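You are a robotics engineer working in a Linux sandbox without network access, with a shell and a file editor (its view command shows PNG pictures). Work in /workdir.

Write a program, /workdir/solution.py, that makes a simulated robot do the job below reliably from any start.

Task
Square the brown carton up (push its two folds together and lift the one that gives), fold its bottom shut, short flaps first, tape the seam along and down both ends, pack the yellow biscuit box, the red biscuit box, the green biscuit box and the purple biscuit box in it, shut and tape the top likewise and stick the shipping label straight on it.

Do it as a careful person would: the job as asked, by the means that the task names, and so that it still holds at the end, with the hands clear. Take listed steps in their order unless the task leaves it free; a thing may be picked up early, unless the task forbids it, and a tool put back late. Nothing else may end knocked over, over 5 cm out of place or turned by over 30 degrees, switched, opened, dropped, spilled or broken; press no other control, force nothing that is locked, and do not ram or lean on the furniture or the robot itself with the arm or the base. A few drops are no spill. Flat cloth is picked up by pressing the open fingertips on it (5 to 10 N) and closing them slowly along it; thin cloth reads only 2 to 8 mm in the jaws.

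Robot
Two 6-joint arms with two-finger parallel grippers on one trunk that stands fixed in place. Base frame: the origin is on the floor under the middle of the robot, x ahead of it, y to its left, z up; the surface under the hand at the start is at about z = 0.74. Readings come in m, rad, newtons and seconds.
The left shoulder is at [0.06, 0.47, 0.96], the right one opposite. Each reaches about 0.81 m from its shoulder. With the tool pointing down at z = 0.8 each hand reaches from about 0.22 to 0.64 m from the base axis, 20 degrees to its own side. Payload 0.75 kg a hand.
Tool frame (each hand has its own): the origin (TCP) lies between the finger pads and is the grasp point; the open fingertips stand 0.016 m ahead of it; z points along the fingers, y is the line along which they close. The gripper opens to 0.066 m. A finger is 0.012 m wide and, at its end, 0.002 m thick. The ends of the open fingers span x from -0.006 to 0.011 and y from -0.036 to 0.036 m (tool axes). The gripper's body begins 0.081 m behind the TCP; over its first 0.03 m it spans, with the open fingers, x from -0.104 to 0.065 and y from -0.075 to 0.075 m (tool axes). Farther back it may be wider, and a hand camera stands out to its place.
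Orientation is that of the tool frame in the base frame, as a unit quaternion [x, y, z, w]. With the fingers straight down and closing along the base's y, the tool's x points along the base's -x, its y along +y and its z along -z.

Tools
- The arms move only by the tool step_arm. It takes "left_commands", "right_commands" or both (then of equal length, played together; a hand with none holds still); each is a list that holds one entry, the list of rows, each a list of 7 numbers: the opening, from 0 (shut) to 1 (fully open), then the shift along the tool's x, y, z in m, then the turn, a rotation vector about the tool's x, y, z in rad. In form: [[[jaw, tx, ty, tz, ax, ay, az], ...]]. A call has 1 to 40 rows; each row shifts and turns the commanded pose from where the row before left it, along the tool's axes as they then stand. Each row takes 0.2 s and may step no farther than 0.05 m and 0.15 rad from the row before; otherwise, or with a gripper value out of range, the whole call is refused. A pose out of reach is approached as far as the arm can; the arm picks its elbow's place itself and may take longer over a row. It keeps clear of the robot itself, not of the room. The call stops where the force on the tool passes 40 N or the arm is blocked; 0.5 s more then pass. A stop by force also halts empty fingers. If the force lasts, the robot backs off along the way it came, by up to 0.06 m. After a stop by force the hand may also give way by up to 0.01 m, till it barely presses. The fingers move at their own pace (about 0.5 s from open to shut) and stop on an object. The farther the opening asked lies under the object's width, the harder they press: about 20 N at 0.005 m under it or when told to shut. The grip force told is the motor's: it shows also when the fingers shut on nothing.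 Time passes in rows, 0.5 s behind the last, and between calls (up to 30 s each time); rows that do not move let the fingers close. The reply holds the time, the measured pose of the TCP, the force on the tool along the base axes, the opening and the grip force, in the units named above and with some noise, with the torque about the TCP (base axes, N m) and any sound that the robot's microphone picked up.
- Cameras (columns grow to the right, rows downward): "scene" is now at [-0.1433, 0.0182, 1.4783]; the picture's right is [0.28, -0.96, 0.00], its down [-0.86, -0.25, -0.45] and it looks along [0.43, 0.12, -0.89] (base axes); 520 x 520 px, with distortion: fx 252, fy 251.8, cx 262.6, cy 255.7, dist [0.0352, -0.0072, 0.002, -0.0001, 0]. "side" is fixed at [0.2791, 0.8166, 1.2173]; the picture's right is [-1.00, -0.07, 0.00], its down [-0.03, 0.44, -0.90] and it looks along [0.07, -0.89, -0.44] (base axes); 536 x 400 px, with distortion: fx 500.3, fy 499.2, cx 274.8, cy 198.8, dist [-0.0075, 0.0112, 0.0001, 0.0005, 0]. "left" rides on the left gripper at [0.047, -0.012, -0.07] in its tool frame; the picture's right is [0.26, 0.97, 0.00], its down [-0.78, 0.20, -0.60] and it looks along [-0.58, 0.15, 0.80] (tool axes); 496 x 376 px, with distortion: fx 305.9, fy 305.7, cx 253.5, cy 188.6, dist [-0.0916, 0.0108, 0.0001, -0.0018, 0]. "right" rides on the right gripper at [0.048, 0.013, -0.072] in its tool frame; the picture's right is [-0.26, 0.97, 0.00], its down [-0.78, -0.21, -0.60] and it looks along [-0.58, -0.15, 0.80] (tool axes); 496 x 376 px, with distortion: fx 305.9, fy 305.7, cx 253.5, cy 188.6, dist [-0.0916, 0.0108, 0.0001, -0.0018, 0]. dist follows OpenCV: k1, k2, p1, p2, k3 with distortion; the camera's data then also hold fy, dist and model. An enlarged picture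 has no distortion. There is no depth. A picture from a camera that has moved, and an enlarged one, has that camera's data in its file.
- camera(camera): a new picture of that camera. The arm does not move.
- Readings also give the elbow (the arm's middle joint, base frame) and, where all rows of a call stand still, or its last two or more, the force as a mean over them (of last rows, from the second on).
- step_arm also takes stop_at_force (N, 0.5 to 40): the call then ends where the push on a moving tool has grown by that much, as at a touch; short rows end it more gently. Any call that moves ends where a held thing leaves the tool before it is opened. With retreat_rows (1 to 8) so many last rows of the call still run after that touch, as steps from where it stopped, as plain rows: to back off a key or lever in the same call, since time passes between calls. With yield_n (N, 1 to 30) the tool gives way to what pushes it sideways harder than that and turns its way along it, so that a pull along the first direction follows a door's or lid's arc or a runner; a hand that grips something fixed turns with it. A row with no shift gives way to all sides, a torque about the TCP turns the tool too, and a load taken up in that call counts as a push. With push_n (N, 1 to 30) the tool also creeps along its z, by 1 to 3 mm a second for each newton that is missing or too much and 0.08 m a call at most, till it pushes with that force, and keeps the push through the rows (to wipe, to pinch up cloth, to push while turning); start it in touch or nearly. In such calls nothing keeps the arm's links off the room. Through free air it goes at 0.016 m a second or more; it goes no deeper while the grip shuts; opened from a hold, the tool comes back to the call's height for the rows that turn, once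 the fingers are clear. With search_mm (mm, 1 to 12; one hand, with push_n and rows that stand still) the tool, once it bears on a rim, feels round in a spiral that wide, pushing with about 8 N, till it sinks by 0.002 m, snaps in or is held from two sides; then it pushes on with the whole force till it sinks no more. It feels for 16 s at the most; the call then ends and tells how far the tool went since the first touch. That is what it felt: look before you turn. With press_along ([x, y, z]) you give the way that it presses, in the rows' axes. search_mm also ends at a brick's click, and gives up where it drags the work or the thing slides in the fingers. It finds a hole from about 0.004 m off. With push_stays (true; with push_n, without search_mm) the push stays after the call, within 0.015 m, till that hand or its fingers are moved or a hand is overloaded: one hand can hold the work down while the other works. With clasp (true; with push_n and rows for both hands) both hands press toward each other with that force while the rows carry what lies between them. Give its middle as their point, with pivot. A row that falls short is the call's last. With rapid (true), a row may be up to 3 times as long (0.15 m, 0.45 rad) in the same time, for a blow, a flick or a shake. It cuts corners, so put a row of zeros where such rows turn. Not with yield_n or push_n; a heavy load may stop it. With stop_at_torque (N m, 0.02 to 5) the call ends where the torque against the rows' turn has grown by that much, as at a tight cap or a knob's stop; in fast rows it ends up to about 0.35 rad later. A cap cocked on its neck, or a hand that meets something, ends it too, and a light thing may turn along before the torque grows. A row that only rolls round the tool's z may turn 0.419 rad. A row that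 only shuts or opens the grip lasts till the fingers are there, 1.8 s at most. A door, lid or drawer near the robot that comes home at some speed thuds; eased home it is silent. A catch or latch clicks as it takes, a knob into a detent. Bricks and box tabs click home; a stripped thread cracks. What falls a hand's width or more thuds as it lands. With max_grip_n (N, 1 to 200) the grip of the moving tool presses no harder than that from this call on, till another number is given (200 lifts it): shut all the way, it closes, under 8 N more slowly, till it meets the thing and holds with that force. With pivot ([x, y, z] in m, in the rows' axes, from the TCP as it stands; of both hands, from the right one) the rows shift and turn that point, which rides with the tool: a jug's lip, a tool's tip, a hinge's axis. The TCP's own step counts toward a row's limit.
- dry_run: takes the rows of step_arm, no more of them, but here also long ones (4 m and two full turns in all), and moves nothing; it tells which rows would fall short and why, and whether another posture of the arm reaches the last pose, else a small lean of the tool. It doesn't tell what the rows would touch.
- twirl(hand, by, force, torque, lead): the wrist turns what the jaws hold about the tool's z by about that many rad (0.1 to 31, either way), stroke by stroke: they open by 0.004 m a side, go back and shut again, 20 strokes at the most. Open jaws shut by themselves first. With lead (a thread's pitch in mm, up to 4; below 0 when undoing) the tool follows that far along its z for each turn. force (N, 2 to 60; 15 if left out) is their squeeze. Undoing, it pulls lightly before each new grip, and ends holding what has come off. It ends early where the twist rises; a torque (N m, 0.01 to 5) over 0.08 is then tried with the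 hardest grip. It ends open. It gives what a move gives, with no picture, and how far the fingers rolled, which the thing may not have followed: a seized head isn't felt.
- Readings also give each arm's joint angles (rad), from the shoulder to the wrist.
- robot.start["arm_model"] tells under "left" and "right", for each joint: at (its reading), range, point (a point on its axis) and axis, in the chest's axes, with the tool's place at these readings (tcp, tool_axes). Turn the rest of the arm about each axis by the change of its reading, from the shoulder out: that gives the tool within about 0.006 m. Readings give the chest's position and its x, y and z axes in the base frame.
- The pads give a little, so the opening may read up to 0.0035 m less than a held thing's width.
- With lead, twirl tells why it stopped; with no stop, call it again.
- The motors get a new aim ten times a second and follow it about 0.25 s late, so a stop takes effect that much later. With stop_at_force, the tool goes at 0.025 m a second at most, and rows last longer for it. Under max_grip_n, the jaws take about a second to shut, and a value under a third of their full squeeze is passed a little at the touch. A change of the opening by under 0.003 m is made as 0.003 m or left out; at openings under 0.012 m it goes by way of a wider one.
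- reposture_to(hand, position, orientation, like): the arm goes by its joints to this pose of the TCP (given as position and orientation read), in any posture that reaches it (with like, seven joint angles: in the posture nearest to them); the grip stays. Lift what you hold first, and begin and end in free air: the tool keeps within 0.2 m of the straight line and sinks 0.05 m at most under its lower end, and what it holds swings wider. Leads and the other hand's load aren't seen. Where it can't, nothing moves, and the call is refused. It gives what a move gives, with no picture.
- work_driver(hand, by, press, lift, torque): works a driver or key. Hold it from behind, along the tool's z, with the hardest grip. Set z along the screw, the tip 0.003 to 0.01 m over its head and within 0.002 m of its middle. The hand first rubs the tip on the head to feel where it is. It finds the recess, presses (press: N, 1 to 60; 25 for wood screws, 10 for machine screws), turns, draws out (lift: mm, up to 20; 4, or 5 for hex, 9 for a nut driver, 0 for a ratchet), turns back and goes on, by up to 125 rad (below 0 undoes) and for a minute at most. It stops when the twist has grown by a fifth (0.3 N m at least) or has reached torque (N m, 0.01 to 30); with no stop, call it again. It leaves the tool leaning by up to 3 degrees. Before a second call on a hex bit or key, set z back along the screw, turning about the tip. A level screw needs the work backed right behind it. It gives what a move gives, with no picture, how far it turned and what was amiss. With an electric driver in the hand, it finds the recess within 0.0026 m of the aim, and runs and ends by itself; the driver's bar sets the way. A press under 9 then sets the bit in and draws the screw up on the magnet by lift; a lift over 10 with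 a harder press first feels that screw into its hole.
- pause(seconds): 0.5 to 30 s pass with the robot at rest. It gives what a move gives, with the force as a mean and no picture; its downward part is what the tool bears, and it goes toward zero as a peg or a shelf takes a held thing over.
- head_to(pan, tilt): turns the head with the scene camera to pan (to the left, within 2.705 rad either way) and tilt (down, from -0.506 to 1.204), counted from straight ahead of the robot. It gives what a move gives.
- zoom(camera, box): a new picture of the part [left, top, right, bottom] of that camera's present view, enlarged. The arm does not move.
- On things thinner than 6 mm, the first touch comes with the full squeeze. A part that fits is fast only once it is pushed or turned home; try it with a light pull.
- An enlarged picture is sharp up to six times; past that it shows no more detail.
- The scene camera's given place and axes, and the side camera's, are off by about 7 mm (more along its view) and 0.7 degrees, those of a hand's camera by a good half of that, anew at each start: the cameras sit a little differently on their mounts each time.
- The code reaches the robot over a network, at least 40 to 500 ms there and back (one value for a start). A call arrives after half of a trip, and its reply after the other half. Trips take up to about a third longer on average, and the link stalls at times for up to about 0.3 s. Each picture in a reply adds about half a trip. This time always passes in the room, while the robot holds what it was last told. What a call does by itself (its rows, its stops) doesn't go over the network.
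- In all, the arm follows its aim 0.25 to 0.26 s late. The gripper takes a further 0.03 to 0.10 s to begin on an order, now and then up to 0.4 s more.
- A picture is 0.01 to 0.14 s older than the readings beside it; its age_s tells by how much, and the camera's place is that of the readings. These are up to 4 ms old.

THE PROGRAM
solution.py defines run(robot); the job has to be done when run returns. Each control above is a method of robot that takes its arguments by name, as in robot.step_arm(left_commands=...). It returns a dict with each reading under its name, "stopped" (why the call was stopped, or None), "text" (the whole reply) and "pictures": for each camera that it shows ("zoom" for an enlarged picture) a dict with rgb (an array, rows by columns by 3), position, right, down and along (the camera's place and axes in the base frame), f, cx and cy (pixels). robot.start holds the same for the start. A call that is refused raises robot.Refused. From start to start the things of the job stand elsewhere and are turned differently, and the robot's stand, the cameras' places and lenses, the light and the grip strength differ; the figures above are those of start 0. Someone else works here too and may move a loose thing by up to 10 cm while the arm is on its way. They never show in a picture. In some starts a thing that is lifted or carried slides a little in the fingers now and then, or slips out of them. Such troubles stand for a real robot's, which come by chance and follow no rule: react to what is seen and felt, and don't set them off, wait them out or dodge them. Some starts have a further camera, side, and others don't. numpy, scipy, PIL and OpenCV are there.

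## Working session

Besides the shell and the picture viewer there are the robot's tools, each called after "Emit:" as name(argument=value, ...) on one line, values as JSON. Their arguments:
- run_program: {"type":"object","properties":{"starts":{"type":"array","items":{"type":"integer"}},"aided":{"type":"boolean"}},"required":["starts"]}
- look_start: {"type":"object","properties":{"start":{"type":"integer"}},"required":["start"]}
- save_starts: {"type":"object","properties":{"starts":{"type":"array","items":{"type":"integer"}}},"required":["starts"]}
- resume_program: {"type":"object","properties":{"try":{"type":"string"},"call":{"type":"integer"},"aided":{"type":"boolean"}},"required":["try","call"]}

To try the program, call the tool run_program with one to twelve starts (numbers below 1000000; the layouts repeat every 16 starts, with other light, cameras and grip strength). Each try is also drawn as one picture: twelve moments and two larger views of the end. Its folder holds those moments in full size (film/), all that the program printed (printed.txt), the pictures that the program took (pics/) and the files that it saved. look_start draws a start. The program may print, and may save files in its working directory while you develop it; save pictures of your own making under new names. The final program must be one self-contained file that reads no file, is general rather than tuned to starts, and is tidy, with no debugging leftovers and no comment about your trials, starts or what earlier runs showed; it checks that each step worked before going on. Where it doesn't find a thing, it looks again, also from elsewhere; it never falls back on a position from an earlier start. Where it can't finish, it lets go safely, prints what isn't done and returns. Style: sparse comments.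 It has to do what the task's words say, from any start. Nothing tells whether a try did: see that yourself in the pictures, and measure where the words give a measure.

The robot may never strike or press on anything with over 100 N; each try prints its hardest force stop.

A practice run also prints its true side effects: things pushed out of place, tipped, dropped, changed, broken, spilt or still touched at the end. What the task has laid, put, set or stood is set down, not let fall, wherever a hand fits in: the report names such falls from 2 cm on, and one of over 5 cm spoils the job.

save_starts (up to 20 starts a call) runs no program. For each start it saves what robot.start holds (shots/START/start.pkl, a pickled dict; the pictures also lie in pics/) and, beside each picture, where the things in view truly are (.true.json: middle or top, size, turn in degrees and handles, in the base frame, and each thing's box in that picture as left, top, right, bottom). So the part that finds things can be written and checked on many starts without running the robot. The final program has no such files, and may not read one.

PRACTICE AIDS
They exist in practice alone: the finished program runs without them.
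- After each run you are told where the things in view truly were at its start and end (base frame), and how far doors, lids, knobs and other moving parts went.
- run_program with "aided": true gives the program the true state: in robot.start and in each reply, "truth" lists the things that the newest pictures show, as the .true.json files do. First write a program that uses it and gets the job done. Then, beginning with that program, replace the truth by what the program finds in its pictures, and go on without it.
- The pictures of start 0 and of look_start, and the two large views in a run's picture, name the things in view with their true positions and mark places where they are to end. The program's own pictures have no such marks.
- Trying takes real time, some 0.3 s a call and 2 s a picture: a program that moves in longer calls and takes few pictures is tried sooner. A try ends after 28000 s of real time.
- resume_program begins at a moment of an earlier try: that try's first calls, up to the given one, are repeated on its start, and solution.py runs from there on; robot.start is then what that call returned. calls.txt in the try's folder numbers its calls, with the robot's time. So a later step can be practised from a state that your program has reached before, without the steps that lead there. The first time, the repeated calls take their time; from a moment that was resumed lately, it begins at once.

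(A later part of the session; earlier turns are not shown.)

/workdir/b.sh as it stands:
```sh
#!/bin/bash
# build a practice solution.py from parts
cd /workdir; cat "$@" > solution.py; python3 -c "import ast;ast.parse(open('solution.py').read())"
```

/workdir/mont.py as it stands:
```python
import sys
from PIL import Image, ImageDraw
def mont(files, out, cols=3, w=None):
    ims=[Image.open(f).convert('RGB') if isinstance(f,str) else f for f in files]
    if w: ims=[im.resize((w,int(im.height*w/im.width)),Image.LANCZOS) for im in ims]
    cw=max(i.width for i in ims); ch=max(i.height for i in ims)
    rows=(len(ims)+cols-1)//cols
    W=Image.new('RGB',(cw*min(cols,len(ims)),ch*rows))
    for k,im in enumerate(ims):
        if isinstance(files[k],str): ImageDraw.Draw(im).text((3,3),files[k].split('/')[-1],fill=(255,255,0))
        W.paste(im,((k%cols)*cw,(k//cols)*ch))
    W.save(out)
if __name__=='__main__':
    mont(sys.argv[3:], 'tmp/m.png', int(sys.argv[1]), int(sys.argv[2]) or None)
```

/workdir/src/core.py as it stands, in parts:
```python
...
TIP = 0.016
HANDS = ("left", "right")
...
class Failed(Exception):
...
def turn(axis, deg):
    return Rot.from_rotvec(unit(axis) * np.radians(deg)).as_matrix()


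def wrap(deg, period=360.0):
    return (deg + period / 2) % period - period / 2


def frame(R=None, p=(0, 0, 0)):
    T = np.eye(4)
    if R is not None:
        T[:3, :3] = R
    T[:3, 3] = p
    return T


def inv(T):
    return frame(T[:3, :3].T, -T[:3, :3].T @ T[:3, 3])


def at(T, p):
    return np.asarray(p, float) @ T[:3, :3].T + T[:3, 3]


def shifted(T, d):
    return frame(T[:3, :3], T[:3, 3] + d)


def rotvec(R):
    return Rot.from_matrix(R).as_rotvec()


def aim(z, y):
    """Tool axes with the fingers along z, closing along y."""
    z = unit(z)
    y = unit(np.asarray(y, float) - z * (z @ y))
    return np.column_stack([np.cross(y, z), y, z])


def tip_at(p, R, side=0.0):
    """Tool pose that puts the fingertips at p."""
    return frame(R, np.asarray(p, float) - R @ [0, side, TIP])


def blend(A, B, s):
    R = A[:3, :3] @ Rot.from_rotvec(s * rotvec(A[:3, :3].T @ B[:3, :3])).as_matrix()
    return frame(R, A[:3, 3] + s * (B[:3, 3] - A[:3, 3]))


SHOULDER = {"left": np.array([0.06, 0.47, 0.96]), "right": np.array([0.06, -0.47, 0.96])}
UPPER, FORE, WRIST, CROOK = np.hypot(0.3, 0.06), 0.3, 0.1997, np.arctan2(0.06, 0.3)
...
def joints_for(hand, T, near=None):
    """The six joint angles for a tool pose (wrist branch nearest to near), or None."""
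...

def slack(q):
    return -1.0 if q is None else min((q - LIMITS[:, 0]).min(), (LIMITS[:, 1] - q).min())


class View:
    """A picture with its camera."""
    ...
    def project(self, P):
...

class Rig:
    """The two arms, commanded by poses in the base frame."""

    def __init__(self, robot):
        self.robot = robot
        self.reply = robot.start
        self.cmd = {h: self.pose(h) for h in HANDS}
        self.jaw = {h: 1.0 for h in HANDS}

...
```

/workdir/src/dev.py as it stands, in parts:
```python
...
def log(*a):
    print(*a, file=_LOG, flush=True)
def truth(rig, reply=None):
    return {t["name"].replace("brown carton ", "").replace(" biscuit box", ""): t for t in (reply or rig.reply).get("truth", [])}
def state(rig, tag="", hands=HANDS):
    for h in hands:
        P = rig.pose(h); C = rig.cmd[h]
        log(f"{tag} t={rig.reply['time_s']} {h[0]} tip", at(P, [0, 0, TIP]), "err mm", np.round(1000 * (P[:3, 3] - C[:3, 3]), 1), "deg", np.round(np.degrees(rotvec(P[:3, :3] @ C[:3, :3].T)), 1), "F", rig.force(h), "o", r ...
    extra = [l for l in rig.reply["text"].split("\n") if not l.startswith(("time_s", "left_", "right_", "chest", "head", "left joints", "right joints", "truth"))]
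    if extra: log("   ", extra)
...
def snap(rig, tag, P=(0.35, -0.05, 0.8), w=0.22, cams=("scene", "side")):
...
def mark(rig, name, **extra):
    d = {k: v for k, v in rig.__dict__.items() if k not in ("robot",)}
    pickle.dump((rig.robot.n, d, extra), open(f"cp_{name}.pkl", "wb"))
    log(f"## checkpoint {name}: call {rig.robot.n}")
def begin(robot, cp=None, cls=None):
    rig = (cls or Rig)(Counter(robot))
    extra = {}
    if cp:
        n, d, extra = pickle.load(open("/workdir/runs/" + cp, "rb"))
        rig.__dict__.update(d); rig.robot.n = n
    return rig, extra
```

View /workdir/tmp/m.png

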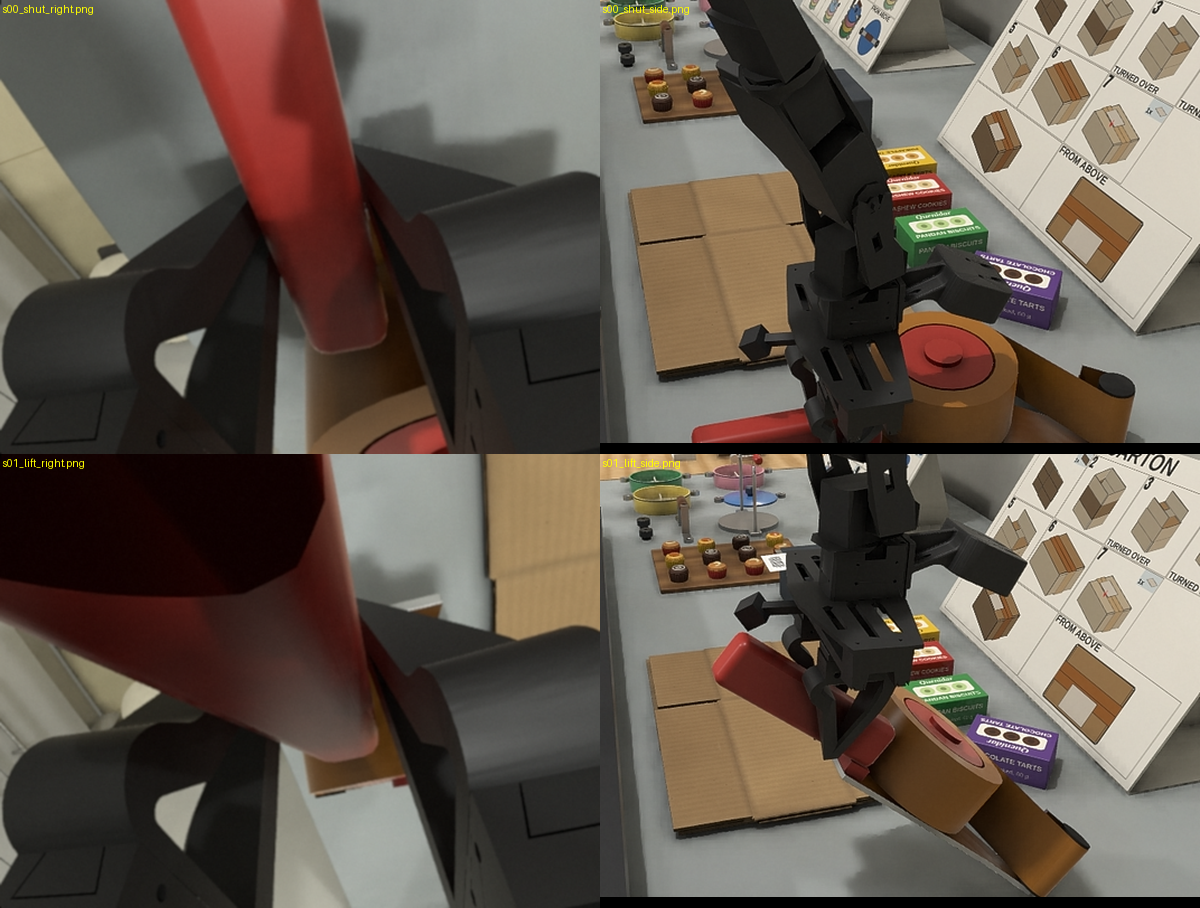

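```bash
cd /workdir
python3 - <<'E'
s=open('/workdir/src/core.py').read()
i=s.index('class Rig:')
s=s[:i]+'''class Arm:
    """One arm's aim, and the lead that its command needs to overcome joint friction."""

    def __init__(self, hand, pose, q):
        self.hand, self.jaw = hand, 1.0
        self.band = np.array([[-6, -18, -4, -6, -5, -6], [6, 6, 12, 6, 4, 6]]) * 1e-3
        self.rebase(pose, q)

    def rebase(self, pose, q):
        self.goal = self.cmd = pose
        self.q, self.lead = q, np.zeros(6)

    def command(self, T):
        q = joints_for(self.hand, T, self.q)
        if q is None:
            raise Failed(f"the {self.hand} hand cannot reach {np.round(T[:3, 3], 2)}")
        self.lead = np.clip(self.lead + 6 * (q - self.q), *self.band)
        last, self.goal, self.q, self.cmd = self.cmd, T, q, pose_for(self.hand, q + self.lead)
        D = inv(last) @ self.cmd
        over = max(np.linalg.norm(D[:3, 3]) / 0.0495, np.linalg.norm(rotvec(D[:3, :3])) / 0.1485)
        if over > 1:
            self.cmd = blend(last, self.cmd, 1 / over)
            D = inv(last) @ self.cmd
        return [float(v) for v in (self.jaw, *D[:3, 3], *rotvec(D[:3, :3]))]

    def learn(self, measured, retry):
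        miss = wrap(self.q - joints_for(self.hand, measured, self.q), 2 * np.pi)
        for j, e in enumerate(np.clip(miss, -0.02, 0.02)):
            for side in (0, 1):
                if abs(self.lead[j] - self.band[side, j]) < 5e-4:
                    self.band[side, j] += e * (0.9 if retry else 0.4)
                    self.band[1 - side, j] += 0.25 * e
                    break
            if self.band[1, j] - self.band[0, j] < 0.004:
                self.band[:, j] = self.band[:, j].mean() + np.array([-0.002, 0.002])
            if retry and abs(e) > (0.0012 if j < 3 else 0.003):
                self.lead[j] = self.band[int(e > 0), j]


class Rig:
    """The two arms, commanded by poses in the base frame."""

    def __init__(self, robot):
        self.robot = robot
        self.reply = robot.start
        self.arms = {h: Arm(h, self.pose(h), self.joints(h)) for h in HANDS}

    def pose(self, hand):
        return frame(Rot.from_quat(self.reply[hand + "_orientation"]).as_matrix(), self.reply[hand + "_position"])

    def tip(self, hand):
        return at(self.pose(hand), [0, 0, TIP])

    def goal(self, hand):
        return self.arms[hand].goal

    def joints(self, hand):
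        return np.delete(np.array(self.reply[hand + "_joint angles"]), 2)

    def force(self, hand):
        return np.array(self.reply[hand + "_ft_force"])

    def opening(self, hand):
        return self.reply[hand + "_opening"]

    def move(self, left=None, right=None, speed=0.2, spin=0.65, jaw=None, rest=0, **options):
        """Play both hands through their poses together; jaw maps a hand to its opening."""
        paths = {h: list(np.reshape(p, (-1, 4, 4))) for h, p in zip(HANDS, (left, right)) if p is not None}
        for h, width in (jaw or {}).items():
            self.arms[h].jaw = width
            paths.setdefault(h, [self.goal(h)])
        steps = {h: [self.goal(h)] for h in paths}
        for i in range(max(map(len, paths.values()))):
            ends = {h: (steps[h][-1], p[min(i, len(p) - 1)]) for h, p in paths.items()}
            n = max(max(np.linalg.norm(B[:3, 3] - A[:3, 3]) / min(0.2 * speed, 0.042),
                        np.linalg.norm(rotvec(A[:3, :3].T @ B[:3, :3])) / min(0.2 * spin, 0.135))
                    for A, B in ends.values())
            n = max(1, int(np.ceil(n - 1e-6)))
            for h, (A, B) in ends.items():
                steps[h] += [blend(A, B, (k + 1) / n) for k in range(n)]
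        steps = {h: s[1:] + s[-1:] * rest for h, s in steps.items()}
        for h, s in steps.items():
            for T in s:
                if joints_for(h, T) is None:
                    raise Failed(f"the {h} hand cannot reach {np.round(T[:3, 3], 2)}")
        for first in range(0, len(next(iter(steps.values()))), 40):
            rows = {h + "_commands": [[self.arms[h].command(T) for T in s[first:first + 40]]] for h, s in steps.items()}
            self.reply = self.robot.step_arm(**rows, **options)
            if self.reply["stopped"] or "push_n" in options:
                for h in steps:
                    self.arms[h].rebase(self.pose(h), self.joints(h))
                if self.reply["stopped"]:
                    return self.reply["stopped"]
        return None

    def go(self, hand, path, jaw=None, **options):
        return self.move(**{hand: path}, jaw=None if jaw is None else {hand: jaw}, **options)

    def settle(self, *hands, within=0.0012, tries=3):
        """In free air, trim the command until the hands stand where they were aimed."""
        for n in range(tries + 1):
            off = [h for h in hands if np.linalg.norm(self.tip(h) - at(self.goal(h), [0, 0, TIP])) > within]
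            if not off or n == tries:
                break
            for h in off:
                self.arms[h].learn(self.pose(h), retry=True)
            self.move(**{h: self.goal(h) for h in off}, rest=1)

    def place(self, left=None, right=None, within=0.0012, **options):
        stopped = self.move(left, right, rest=1, **options)
        if not stopped:
            self.settle(*[h for h, p in zip(HANDS, (left, right)) if p is not None], within=within)
        return stopped
'''
s=s.replace('''def slack(q):''','''def pose_for(hand, q):
    s = 1.0 if hand == "right" else -1.0
    head, lean, elbow, roll, pitch, spin = np.degrees(q) * [s, 1, 1, s, 1, s]
    upper = turn(Z, head) @ turn(Y, lean)
    fore = upper @ turn(Y, elbow)
    R = fore @ turn(Z, roll) @ turn(Y, pitch) @ turn(Z, spin)
    return frame(R, SHOULDER[hand] + upper @ [0.06, 0, 0.3] + FORE * fore[:, 2] + WRIST * R[:, 2])


def slack(q):''')
open('/workdir/src/core.py','w').write(s)
d=open('/workdir/src/dev.py').read().replace('rig.cmd[h]','rig.goal(h)')
open('/workdir/src/dev.py','w').write(d)
E
python3 - <<'E'
import sys; sys.path.insert(0,'/workdir/src')
from core import *
rng=np.random.default_rng(0)
for h in HANDS:
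    for i in range(3):
        q=rng.uniform([-1,-.5,.5,-2,.3,-2],[1,.8,2.2,2,1.5,2]); print(np.abs(joints_for(h,pose_for(h,q),q)-q).max())
E
cat > src/exp.py <<'E'
def run(robot):
    rig, _ = begin(robot)
    rig.reply = rig.robot.head_to(pan=-0.08, tilt=0.95)
    def gun(tag):
        g = truth(rig).get("red tape gun")
        state(rig, tag, ["right"]); log("   gun", g and (g["centre"], g["yaw"], g["tilt"], g["handles"], g["foot_top_z"]))
    R = aim([0.15, 0, -1], Y)
    rig.move(tip_at([0.3, 0.35, 1.0], aim(-Z, Y)), tip_at([0.28, -0.344, 0.88], R), rest=1); state(rig, "a"); log(rig.joints("right"))
    rig.settle(*HANDS); state(rig, "settled")
    rig.reply = rig.robot.camera(camera="right")
    rig.go("right", tip_at([0.28, -0.344, 0.746], R), speed=0.1, jaw=0.7, rest=1); gun("down")
    rig.settle("right"); gun("settled")
    rig.go("right", rig.goal("right"), jaw=0.0, rest=2); gun("shut")
    mark(rig, "shut")
    piv = np.array([0.533, -0.344, 0.74]); p0 = rig.goal("right")[:3, 3]
    path = [frame(aim([0.15 - a / 200, 0, -1], Y), piv + turn(Y, a) @ (p0 - piv)) for a in (10, 20, 30, 40, 50)]
    rig.go("right", path, speed=0.08); gun("50")
    snap(rig, "50", P=(0.42, -0.33, 0.88), cams=("right", "side"))
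    rig.go("right", frame(aim([-0.2, 0, -1], Y), [0.38, -0.33, 1.06]), speed=0.08, rest=3); gun("hang")
    snap(rig, "hang", P=(0.42, -0.33, 0.92), cams=("right", "side", "scene"))
    mark(rig, "hang")
E
./b.sh src/core.py src/dev.py src/exp.py
```

```text
2.7755575615628914e-15
6.661338147750939e-16
4.440892098500626e-16
1.2212453270876722e-15
4.440892098500626e-16
2.1094237467877974e-15
```

Emit:
run_program(starts=[3], aided=true)

```text
start 3: the program crashed; ended at 12 s after 10 calls; force stops 0; side effects: parcel gun is still touched; picture: runs/008_start3/film.png
truly, at the start (base frame, m): brown carton middle [0.33, 0.002, 0.742], turned -90.0 degrees; yellow biscuit box middle [0.529, 0.051, 0.756], turned -179.0 degrees; brown carton inside top [0.29, 0.002, 0.811], turned -90.0 degrees; red biscuit box middle [0.515, -0.021, 0.756], turned -1.0 degrees; green biscuit box middle [0.515, -0.105, 0.756], turned 1.0 degrees; purple biscuit box middle [0.541, -0.204, 0.756], turned 139.0 degrees; shipping label middle [0.433, 0.2, 0.815], turned -90.0 degrees; brown carton back wall middle [0.33, -0.132, 0.75], turned to 178.0 degrees (shut 90.0, open 0.0); brown carton right wall middle [0.33, -0.165, 0.744], turned to 2.0 degrees (shut 90.0, open 0.0); brown carton back bottom flap middle [0.25, -0.132, 0.75], turned to 0.0 degrees (shut 90.0, open 0.0); brown carton back top flap middle [0.41, -0.132, 0.75], turned to 0.0 degrees (shut 90.0, open 0.0); brown carton right bottom flap middle [0.254, -0.165, 0.744], turned to -0.0 degrees (shut 90.0, open 0.0); brown carton right top flap middle [0.406, -0.165, 0.744], turned to -0.0 degrees (shut 90.0, open 0.0); brown carton left bottom flap middle [0.254, 0.035, 0.748], turned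 to 0.0 degrees (shut 90.0, open 0.0); brown carton front bottom flap middle [0.25, 0.002, 0.742], turned to 0.0 degrees (shut 90.0, open 0.0); red tape gun middle [0.383, -0.327, 0.769], turned 0.0 degrees
truly, at the end (base frame, m): brown carton middle [0.33, 0.002, 0.742], turned -90.0 degrees; yellow biscuit box middle [0.529, 0.051, 0.756], turned -179.0 degrees; brown carton inside top [0.29, 0.002, 0.811], turned -90.0 degrees; red biscuit box middle [0.515, -0.021, 0.756], turned -1.0 degrees; green biscuit box middle [0.515, -0.105, 0.756], turned 1.0 degrees; purple biscuit box middle [0.541, -0.204, 0.756], turned 139.0 degrees; shipping label middle [0.433, 0.2, 0.815], turned -90.0 degrees; red tape gun middle [0.384, -0.331, 0.769], turned 1.0 degrees; brown carton right bottom flap middle [0.254, -0.165, 0.744], turned to -0.0 degrees (shut 90.0, open 0.0); brown carton right wall middle [0.33, -0.165, 0.744], turned to 2.0 degrees (shut 90.0, open 0.0); brown carton back bottom flap middle [0.25, -0.132, 0.75], turned to 0.0 degrees (shut 90.0, open 0.0); brown carton back wall middle [0.33, -0.132, 0.75], turned to 178.0 degrees (shut 90.0, open 0.0); brown carton right top flap middle [0.406, -0.165, 0.744], turned to -0.0 degrees (shut 90.0, open 0.0); brown carton back top flap middle [0.41, -0.132, 0.75], turned to 0.0 degrees (shut 90.0, open 0.0); chocolate tart middle [0.283, 0.337, 0.759], turned -90.0 degrees; cashew cookie middle [0.341, 0.337, 0.759], turned 4.0 degrees
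truly, parts that move: brown carton back wall turns from 90 (shut) to 0 (open) degrees: 178 at the start, 178 to 178 on the way, 178 at the end; brown carton right wall turns from 90 (shut) to 0 (open) degrees: 2 at the start, 2 to 2 on the way, 2 at the end; brown carton back bottom flap turns from 90 (shut) to 0 (open) degrees: 0 at the start, 0 to 0 on the way, 0 at the end; brown carton back top flap turns from 90 (shut) to 0 (open) degrees: 0 at the start, 0 to 0 on the way, 0 at the end; brown carton right bottom flap turns from 90 (shut) to 0 (open) degrees: -0 at the start, -0 to -0 on the way, -0 at the end; brown carton right top flap turns from 90 (shut) to 0 (open) degrees: -0 at the start, -0 to -0 on the way, -0 at the end; brown carton left bottom flap turns from 90 (shut) to 0 (open) degrees: 0 at the start, 0 to 0 on the way, 0 at the end; brown carton front bottom flap turns from 90 (shut) to 0 (open) degrees: 0 at the start, 0 to 0 on the way, 0 at the end
Traceback (most recent call last):
  File "solution.py", line 321, in run
    mark(rig, "shut")
    ~~~~^^^^^^^^^^^^^
  File "solution.py", line 299, in mark
    pickle.dump((rig.robot.n, d, extra), open(f"cp_{name}.pkl", "wb"))
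    ~~~~~~~~~~~^^^^^^^^^^^^^^^^^^^^^^^^^^^^^^^^^^^^^^^^^^^^^^^^^^^^^^^
_pickle.PicklingError: Can't pickle <class '<run_path>.Arm'>: import of module '<run_path>' failed
```

```bash
cd /workdir && R=$(ls -d runs/* | tail -1); cut -c1-170 $R/log.txt; python3 mont.py 3 500 $R/s0*.png
```

```text
a t=3.4 l tip [0.2967 0.3484 0.9999] err mm [-3.2 -1.2 -0.1] deg [-1.3  0.2  0.1] F [ 6.1 -4.   1.6] o 0.0659 0.1 
a t=3.4 r tip [ 0.2785 -0.3439  0.8809] err mm [-1.6 -0.1  0.9] deg [ 0.6 -0.4  0.3] F [5.2 4.7 0.4] o 0.0659 0.2 
[ 0.592 -0.274  2.45  -0.106  0.833  0.654]
settled t=6.3 l tip [0.3    0.3499 1.0005] err mm [-0.1 -0.1  0.5] deg [-0.1 -0.2  0. ] F [-0.3 -0.6 -3.5] o 0.0659 0.0 
settled t=6.3 r tip [ 0.2798 -0.3408  0.8813] err mm [-0.2  2.9  1.3] deg [ 0.9  0.  -0.2] F [ 1.2  0.9 -4.2] o 0.0659 0.0 
down t=8.9 r tip [ 0.2813 -0.3391  0.7465] err mm [1.3 4.7 0.5] deg [ 0.6 -0.1 -0.1] F [0.8 0.6 1.3] o 0.046 0.0 
   gun ([0.383, -0.327, 0.769], 0.0, 0, [[0.29, -0.344, 0.769]], [0.74, 0.798])
settled t=10.9 r tip [ 0.2802 -0.3442  0.7463] err mm [ 0.2 -0.2  0.3] deg [-0.1  0.   0.8] F [ 5.   2.9 -3.8] o 0.046 0.1 
   gun ([0.383, -0.327, 0.769], 0.0, 0, [[0.29, -0.344, 0.769]], [0.74, 0.798])
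shut t=12.3 r tip [ 0.2807 -0.3448  0.7465] err mm [ 0.7 -0.8  0.5] deg [-0.1 -0.2  0.8] F [4.2 3.1 0.3] o 0.0218 25.1 
   gun ([0.384, -0.331, 0.769], 1.0, 0, [[0.291, -0.35, 0.769]], [0.74, 0.798])Traceback (most recent call last):
  File "/workdir/mont.py", line 14, in <module>
    mont(sys.argv[3:], 'tmp/m.png', int(sys.argv[1]), int(sys.argv[2]) or None)
    ~~~~^^^^^^^^^^^^^^^^^^^^^^^^^^^^^^^^^^^^^^^^^^^^^^^^^^^^^^^^^^^^^^^^^^^^^^^
  File "/workdir/mont.py", line 4, in mont
    ims=[Image.open(f).convert('RGB') if isinstance(f,str) else f for f in files]
         ~~~~~~~~~~^^^
    fp = builtins.open(filename, "rb")
FileNotFoundError: [Errno 2] No such file or directory: 'runs/008_start3/s0*.png'
```

View /workdir/tmp/m.png

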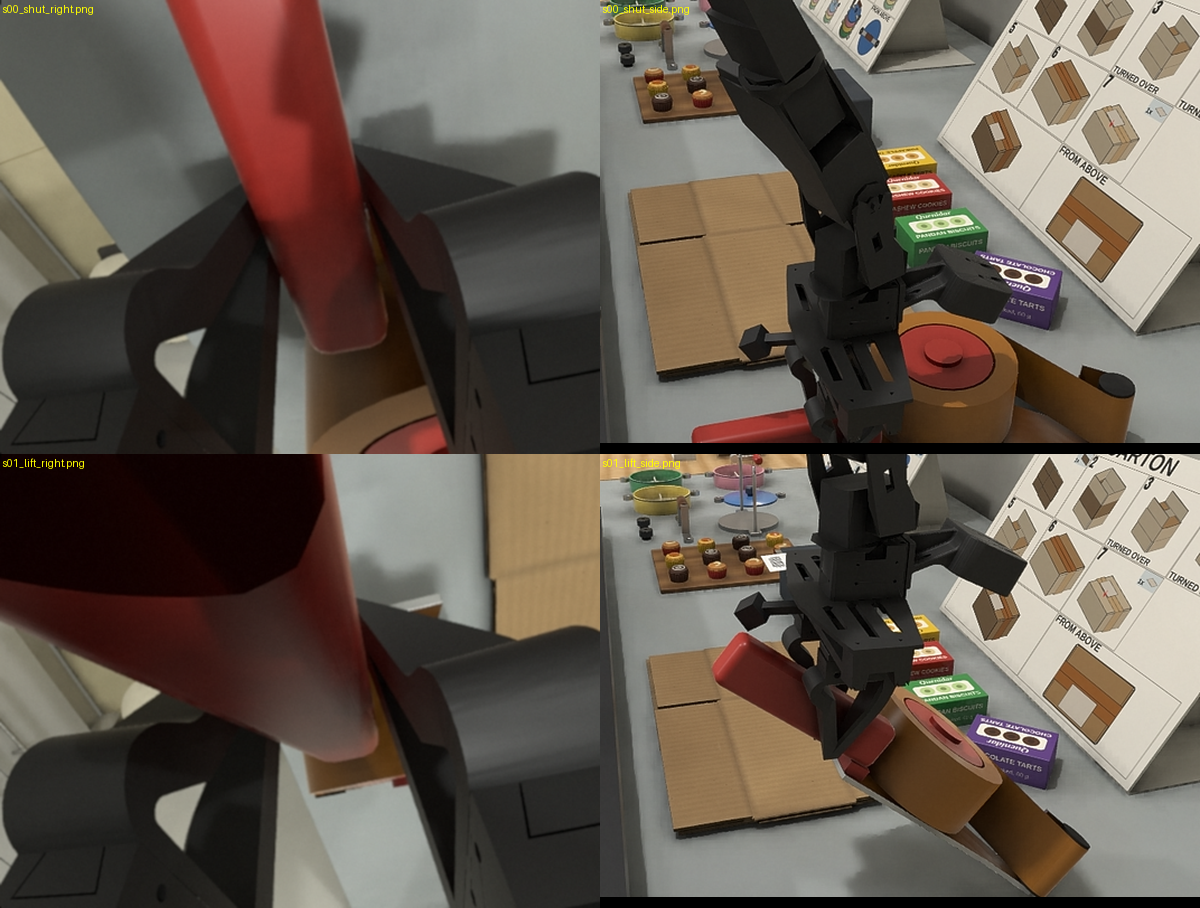

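```bash
cd /workdir && python3 - <<'E'
d=open('/workdir/src/dev.py').read()
d=d.replace('''def begin(robot, cp=None, cls=None):
''','''def begin(robot, cp=None, cls=None):
    import sys, types
    m = types.ModuleType(Rig.__module__); m.__dict__.update(globals()); sys.modules[Rig.__module__] = m
''')
open('/workdir/src/dev.py','w').write(d)
E
cat > last.sh <<'E'
#!/bin/bash
# last.sh COLS WIDTH GLOB : print the newest run's log and build a montage
cd /workdir; R=$(ls -d runs/* | sort -V | tail -1); echo $R; cut -c1-${CUT:-190} $R/log.txt | tail -${N:-60}
rm -f tmp/m.png; [ -n "$1" ] && (cd /workdir; c=$1; w=$2; shift 2; fs=""; for g in "$@"; do fs="$fs $(ls $R/$g)"; done; python3 mont.py $c $w $fs)
true
E
chmod +x last.sh; ./b.sh src/core.py src/dev.py src/exp.py
```

```text
(no output)
```

Emit:
run_program(starts=[3], aided=true)

```text
start 3: the program ran to its end; ended at 19 s after 18 calls; force stops 0; side effects: parcel gun is still touched; picture: runs/009_start3/film.png
truly, at the start (base frame, m): brown carton middle [0.33, 0.002, 0.742], turned -90.0 degrees; yellow biscuit box middle [0.529, 0.051, 0.756], turned -179.0 degrees; brown carton inside top [0.29, 0.002, 0.811], turned -90.0 degrees; red biscuit box middle [0.515, -0.021, 0.756], turned -1.0 degrees; green biscuit box middle [0.515, -0.105, 0.756], turned 1.0 degrees; purple biscuit box middle [0.541, -0.204, 0.756], turned 139.0 degrees; shipping label middle [0.433, 0.2, 0.815], turned -90.0 degrees; brown carton back wall middle [0.33, -0.132, 0.75], turned to 178.0 degrees (shut 90.0, open 0.0); brown carton right wall middle [0.33, -0.165, 0.744], turned to 2.0 degrees (shut 90.0, open 0.0); brown carton back bottom flap middle [0.25, -0.132, 0.75], turned to 0.0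 degrees (shut 90.0, open 0.0); brown carton back top flap middle [0.41, -0.132, 0.75], turned to 0.0 degrees (shut 90.0, open 0.0); brown carton right bottom flap middle [0.254, -0.165, 0.744], turned to -0.0 degrees (shut 90.0, open 0.0); brown carton right top flap middle [0.406, -0.165, 0.744], turned to -0.0 degrees (shut 90.0, open 0.0); brown carton left bottom flap middle [0.254, 0.035, 0.748], turned to 0.0 degrees (shut 90.0, open 0.0); brown carton front bottom flap middle [0.25, 0.002, 0.742], turned to 0.0 degrees (shut 90.0, open 0.0); red tape gun middle [0.383, -0.327, 0.769], turned 0.0 degrees
truly, at the end (base frame, m): brown carton middle [0.33, 0.002, 0.742], turned -90.0 degrees; yellow biscuit box middle [0.529, 0.051, 0.756], turned -179.0 degrees; brown carton inside top [0.29, 0.002, 0.811], turned -90.0 degrees; red biscuit box middle [0.515, -0.021, 0.756], turned -1.0 degrees; green biscuit box middle [0.515, -0.105, 0.756], turned 1.0 degrees; purple biscuit box middle [0.541, -0.204, 0.756], turned 139.0 degrees; shipping label middle [0.433, 0.2, 0.815], turned -90.0 degrees; red tape gun middle [0.388, -0.31, 0.943], turned 144.0 degrees; chocolate tart middle [0.283, 0.337, 0.759], turned -90.0 degrees; cashew cookie middle [0.341, 0.337, 0.759], turned 4.0 degrees; baked pineapple tart middle [0.283, 0.395, 0.759], turned 4.0 degrees; chocolate tart middle [0.341, 0.395, 0.759], turned -43.0 degrees; cashew cookie middle [0.399, 0.337, 0.759], turned 51.0 degrees; cashew cookie middle [0.283, 0.453, 0.759], turned -90.0 degrees; chocolate tart middle [0.399, 0.395, 0.759], turned 51.0 degrees; baked pineapple tart middle [0.341, 0.453, 0.759], turned 51.0 degrees
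truly, parts that move: brown carton back wall turns from 90 (shut) to 0 (open) degrees: 178 at the start, 178 to 178 on the way, 178 at the end; brown carton right wall turns from 90 (shut) to 0 (open) degrees: 2 at the start, 2 to 2 on the way, 2 at the end; brown carton back bottom flap turns from 90 (shut) to 0 (open) degrees: 0 at the start, 0 to 0 on the way, 0 at the end; brown carton back top flap turns from 90 (shut) to 0 (open) degrees: 0 at the start, 0 to 0 on the way, 0 at the end; brown carton right bottom flap turns from 90 (shut) to 0 (open) degrees: -0 at the start, -0 to -0 on the way, -0 at the end; brown carton right top flap turns from 90 (shut) to 0 (open) degrees: -0 at the start, -0 to -0 on the way, -0 at the end; brown carton left bottom flap turns from 90 (shut) to 0 (open) degrees: 0 at the start, 0 to 0 on the way, 0 at the end; brown carton front bottom flap turns from 90 (shut) to 0 (open) degrees: 0 at the start, 0 to 0 on the way, 0 at the end
```

```bash
cd /workdir && N=7 ./last.sh 3 480 's0*.png'
```

```text
runs/009_start3
   gun ([0.384, -0.33, 0.769], 2.0, 0, [[0.291, -0.35, 0.769]], [0.74, 0.798])
## checkpoint shut: call 9
50 t=14.8 r tip [ 0.3818 -0.3453  0.9317] err mm [-2.  -1.4 -2.1] deg [ 0.4  0.6 -0.6] F [-8.6 -2.2 -3.2] o 0.0218 25.2 
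   gun ([0.462, -0.326, 0.869], 0.0, 49, [[0.401, -0.344, 0.94]], [0.733, 1.005])
hang t=18.0 r tip [ 0.3754 -0.3323  1.0407] err mm [-1.3 -2.4 -3.7] deg [ 0.4  0.8 -0.6] F [-8.9 -4.4 -9.2] o 0.0218 25.0 
   gun ([0.387, -0.31, 0.942], 144.0, 93, [[0.392, -0.33, 1.035]], [0.786, 1.099])
## checkpoint hang: call 18
```

View /workdir/tmp/m.png

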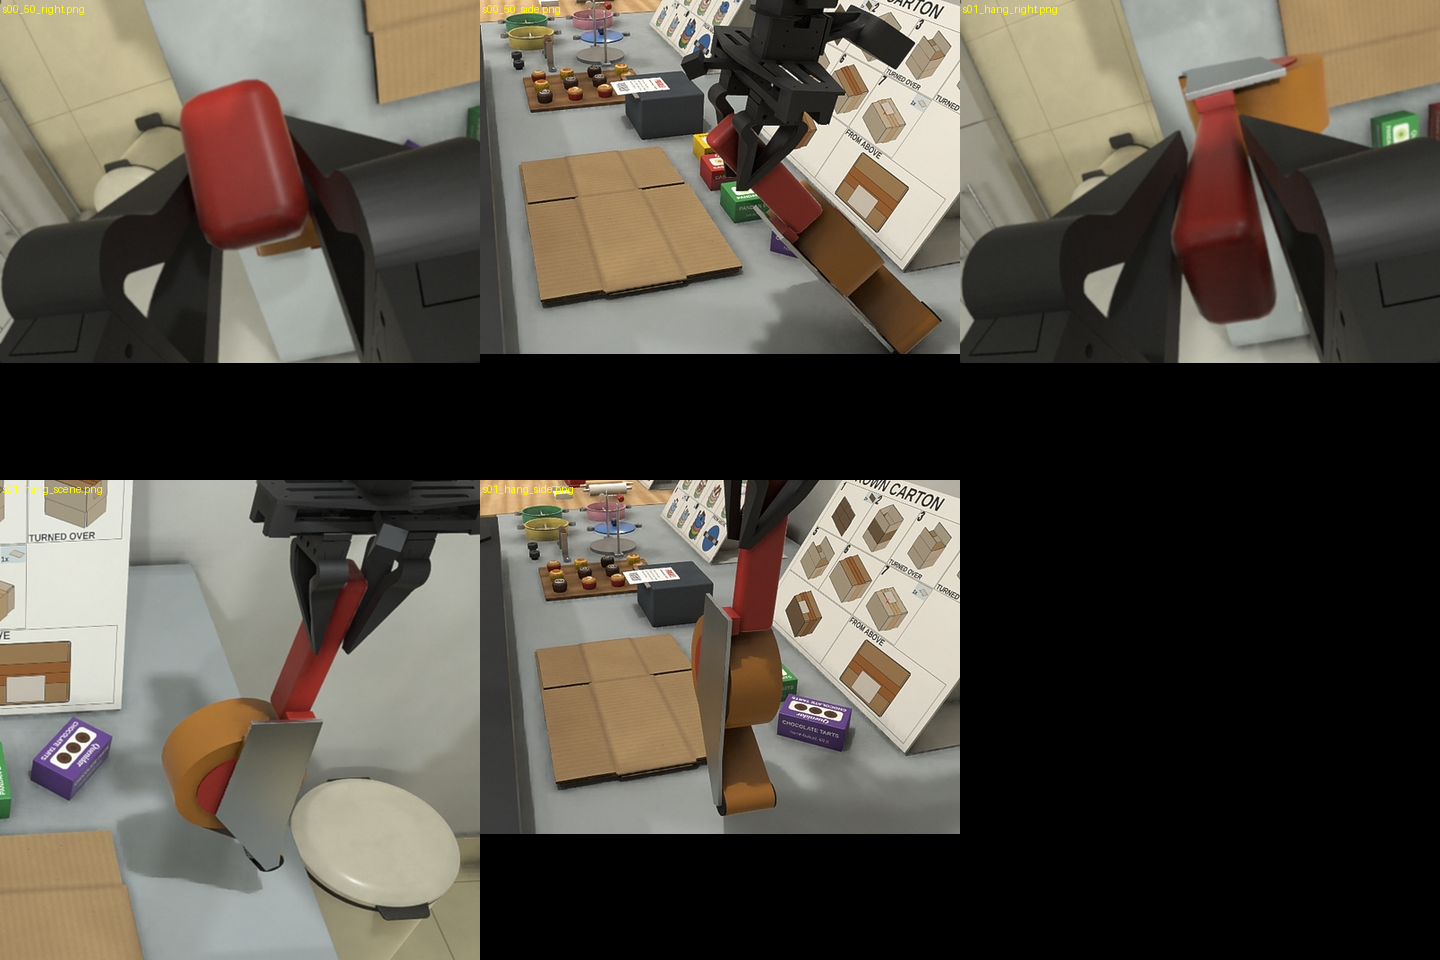

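```bash
cd /workdir && cat > tools.py <<'E'
import sys, json, glob, pickle
sys.path.insert(0,'/workdir/src')
from core import *
from PIL import Image, ImageDraw
np.set_printoptions(precision=4, suppress=True, linewidth=200)
def load(path):
    p=json.load(open(path.replace('.png','.json'))); p['rgb']=np.array(Image.open(path).convert('RGB')); return p
def ortho(v, z, x0,x1,y0,y1, res=0.0005, grid=0.02):
    xs=np.arange(x1,x0,-res); ys=np.arange(y1,y0,-res)
    P=np.stack([*np.meshgrid(xs,ys,indexing='ij'),np.full((len(xs),len(ys)),z)],-1)
    uv=v.project(P).astype(np.float32)
    im=Image.fromarray(cv2.remap(v.rgb,uv[...,0],uv[...,1],cv2.INTER_CUBIC)); d=ImageDraw.Draw(im)
    if grid:
        for x in np.arange(np.ceil(x0/grid)*grid,x1,grid):
            d.text((0,(x1-x)/res-5),f'{x:.2f}',fill=(255,255,0))
            for y in np.arange(np.ceil(y0/grid)*grid,y1,grid):
                u,w=(y1-y)/res,(x1-x)/res; d.line([u-3,w,u+3,w],fill=(0,255,255)); d.line([u,w-3,u,w+3],fill=(0,255,255))
        for y in np.arange(np.ceil(y0/grid)*grid,y1,grid): d.text(((y1-y)/res-12,0),f'{y:.2f}',fill=(255,255,0))
    return im
E
python3 - <<'E'
from tools import *
from mont import mont
P='runs/002_start3/pics/'
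a=ortho(View(load(P+'007_zoom.png')),0.794,0.22,0.56,-0.41,-0.25)
b=ortho(View(load(P+'014_right.png')),0.794,0.22,0.56,-0.41,-0.25)
c=ortho(View(load(P+'016_right.png')),0.794,0.39,0.56,-0.39,-0.27,res=0.00025,grid=0.01)
mont([a,b,c],'tmp/m.png',3)
E
```

```text
(no output)
```

View /workdir/tmp/m.png

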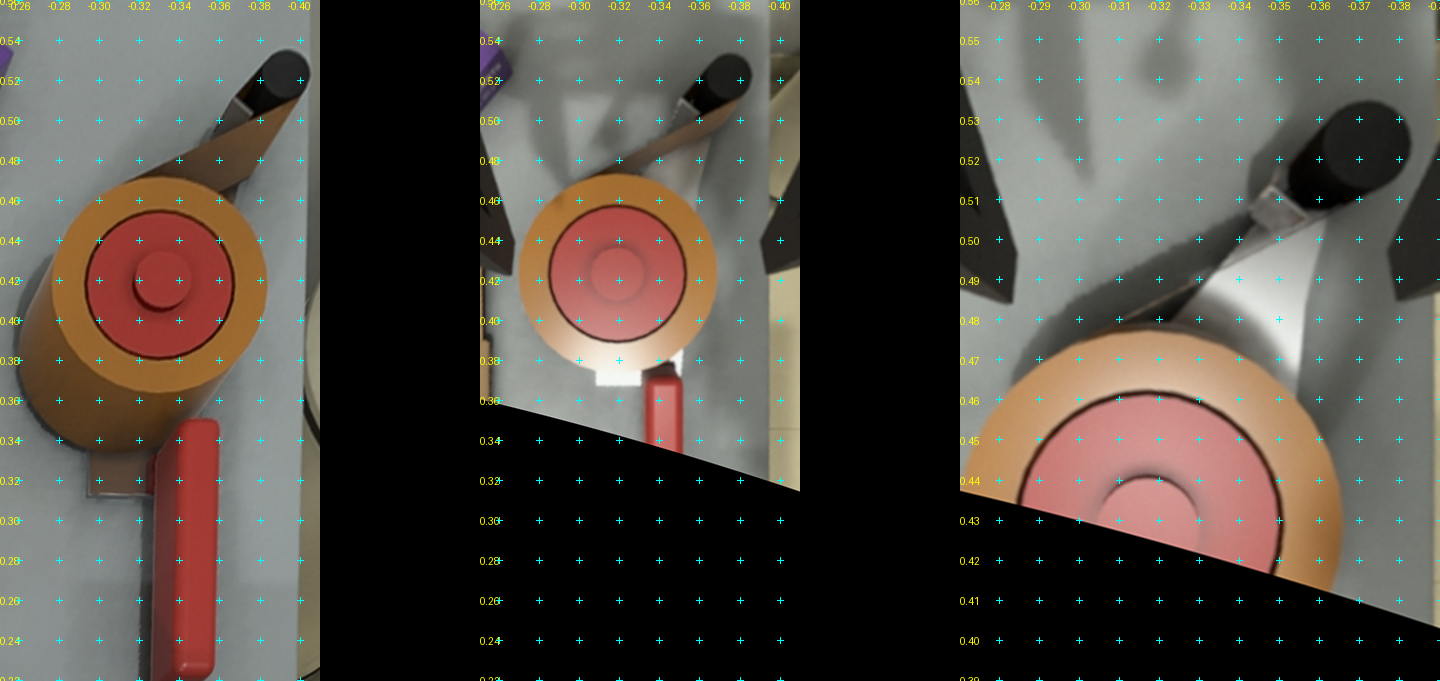

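```bash
cd /workdir
cat > src/exp.py <<'E'
def run(robot):
    rig, _ = begin(robot, "009_start3/cp_hang.pkl")
    def gun(tag):
        t = truth(rig); g = t.get("red tape gun")
        state(rig, tag, ["right"]); log("   gun", g and (g["centre"], g["yaw"], g["tilt"], g["handles"], g["foot_top_z"]), t.get("back wall", {}).get("centre"), [k for k in t if "tape" in k])
    def roller(x, z, lean, y=-0.13):
        a = np.radians(lean)
        R = aim([-np.sin(a), 0, -np.cos(a)], -X)
        return frame(R, np.array([x, y, z]) - R @ [0, -0.0335, 0.257])
    rig.move(right=shifted(rig.goal("right"), [0, 0, 0.03]), speed=0.05)
    rig.move(tip_at([0.33, 0.07, 0.8], aim([0, -0.5, -1], X)), roller(0.28, 0.83, 0), speed=0.1, spin=0.4)
    rig.move(tip_at([0.33, 0.07, 0.738], aim([0, -0.5, -1], X)), roller(0.28, 0.78, 0), speed=0.05, rest=5)
    rig.settle("right"); gun("above")
    W = dict(P=(0.33, -0.13, 0.78), w=0.1, cams=("side",))
    snap(rig, "above", **W)
    for z in (0.765, 0.758, 0.752):
        rig.move(right=roller(0.28, z, 0), speed=0.03, rest=1); gun(f"z{z}")
    snap(rig, "press", **W)
    for x in (0.31, 0.35, 0.39):
        rig.move(right=roller(x, 0.754, 0), speed=0.03, rest=1); gun(f"x{x}")
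    snap(rig, "rolled", **W); snap(rig, "rolled", P=(0.33, -0.13, 0.78), w=0.12, cams=("scene",))
    mark(rig, "rolled")
    for lean in (-15, -25, -35, -42, -48):
        rig.move(right=[roller(0.39, 0.757, lean + 3), roller(0.39, 0.757, lean)], speed=0.06, rest=1); gun(f"lean{lean}")
        if lean in (-35, -48): snap(rig, f"lean{lean}", **W)
    rig.move(right=roller(0.39, 0.8, -48), speed=0.04, rest=1); gun("up")
    snap(rig, "up", **W)
E
./b.sh src/core.py src/dev.py src/exp.py
```

```text
(no output)
```

Emit:
resume_program(try="runs/009_start3", call=18, aided=true)

```text
start 3: the program ran to its end; ended at 54 s after 25 calls; force stops 0; side effects: parcel left is still touched; parcel gun is still touched; picture: runs/010_start3/film.png
truly, at the start (base frame, m): brown carton middle [0.33, 0.002, 0.742], turned -90.0 degrees; yellow biscuit box middle [0.529, 0.051, 0.756], turned -179.0 degrees; brown carton inside top [0.29, 0.002, 0.811], turned -90.0 degrees; red biscuit box middle [0.515, -0.021, 0.756], turned -1.0 degrees; green biscuit box middle [0.515, -0.105, 0.756], turned 1.0 degrees; purple biscuit box middle [0.541, -0.204, 0.756], turned 139.0 degrees; shipping label middle [0.433, 0.2, 0.815], turned -90.0 degrees; brown carton back wall middle [0.33, -0.132, 0.75], turned to 178.0 degrees (shut 90.0, open 0.0); brown carton right wall middle [0.33, -0.165, 0.744], turned to 2.0 degrees (shut 90.0, open 0.0); brown carton back bottom flap middle [0.25, -0.132, 0.75], turned to 0.0 degrees (shut 90.0, open 0.0); brown carton back top flap middle [0.41, -0.132, 0.75], turned to 0.0 degrees (shut 90.0, open 0.0); brown carton right bottom flap middle [0.254, -0.165, 0.744], turned to -0.0 degrees (shut 90.0, open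 0.0); brown carton right top flap middle [0.406, -0.165, 0.744], turned to -0.0 degrees (shut 90.0, open 0.0); brown carton left bottom flap middle [0.254, 0.035, 0.748], turned to 0.0 degrees (shut 90.0, open 0.0); brown carton front bottom flap middle [0.25, 0.002, 0.742], turned to 0.0 degrees (shut 90.0, open 0.0); red tape gun middle [0.383, -0.327, 0.769], turned 0.0 degrees
truly, at the end (base frame, m): brown carton middle [0.334, -0.004, 0.742], turned -90.0 degrees; yellow biscuit box middle [0.529, 0.051, 0.756], turned -179.0 degrees; brown carton inside top [0.295, -0.004, 0.811], turned -90.0 degrees; red biscuit box middle [0.515, -0.021, 0.756], turned -1.0 degrees; green biscuit box middle [0.515, -0.105, 0.756], turned 1.0 degrees; purple biscuit box middle [0.541, -0.204, 0.756], turned 139.0 degrees; shipping label middle [0.433, 0.2, 0.815], turned -90.0 degrees; brown carton left wall middle [0.334, 0.028, 0.748], turned to 2.0 degrees (shut 90.0, open 0.0); brown carton left top flap middle [0.411, 0.028, 0.748], turned to 0.0 degrees (shut 90.0, open 0.0); brown carton left bottom flap middle [0.258, 0.029, 0.748], turned to 0.0 degrees (shut 90.0, open 0.0); brown carton front top flap middle [0.414, -0.005, 0.742], turned to 0.1 degrees (shut 90.0, open 0.0); brown carton front bottom flap middle [0.254, -0.004, 0.742], turned to 0.2 degrees (shut 90.0, open 0.0); red tape gun middle [0.244, -0.106, 0.85], turned 14.0 degrees; label feeder middle [0.471, 0.2, 0.777], turned -90.0 degrees; brown carton back bottom flap middle [0.253, -0.139, 0.75], turned to 0.4 degrees (shut 90.0, open 0.0); brown carton back wall middle [0.333, -0.139, 0.75], turned to 178.0 degrees (shut 90.0, open 0.0)
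truly, parts that move: brown carton back wall turns from 90 (shut) to 0 (open) degrees: 178 at the start, 178 to 178 on the way, 178 at the end; brown carton right wall turns from 90 (shut) to 0 (open) degrees: 2 at the start, 2 to 2 on the way, 2 at the end; brown carton back bottom flap turns from 90 (shut) to 0 (open) degrees: 0 at the start, 0 to 0.5 on the way, 0.4 at the end; brown carton back top flap turns from 90 (shut) to 0 (open) degrees: 0 at the start, 0 to 0.5 on the way, 0.5 at the end; brown carton right bottom flap turns from 90 (shut) to 0 (open) degrees: -0 at the start, -0 to -0 on the way, 0 at the end; brown carton right top flap turns from 90 (shut) to 0 (open) degrees: -0 at the start, -0 to -0 on the way, -0 at the end; brown carton left bottom flap turns from 90 (shut) to 0 (open) degrees: 0 at the start, 0 to 0 on the way, 0 at the end; brown carton front bottom flap turns from 90 (shut) to 0 (open) degrees: 0 at the start, 0 to 0.2 on the way, 0.2 at the end
```

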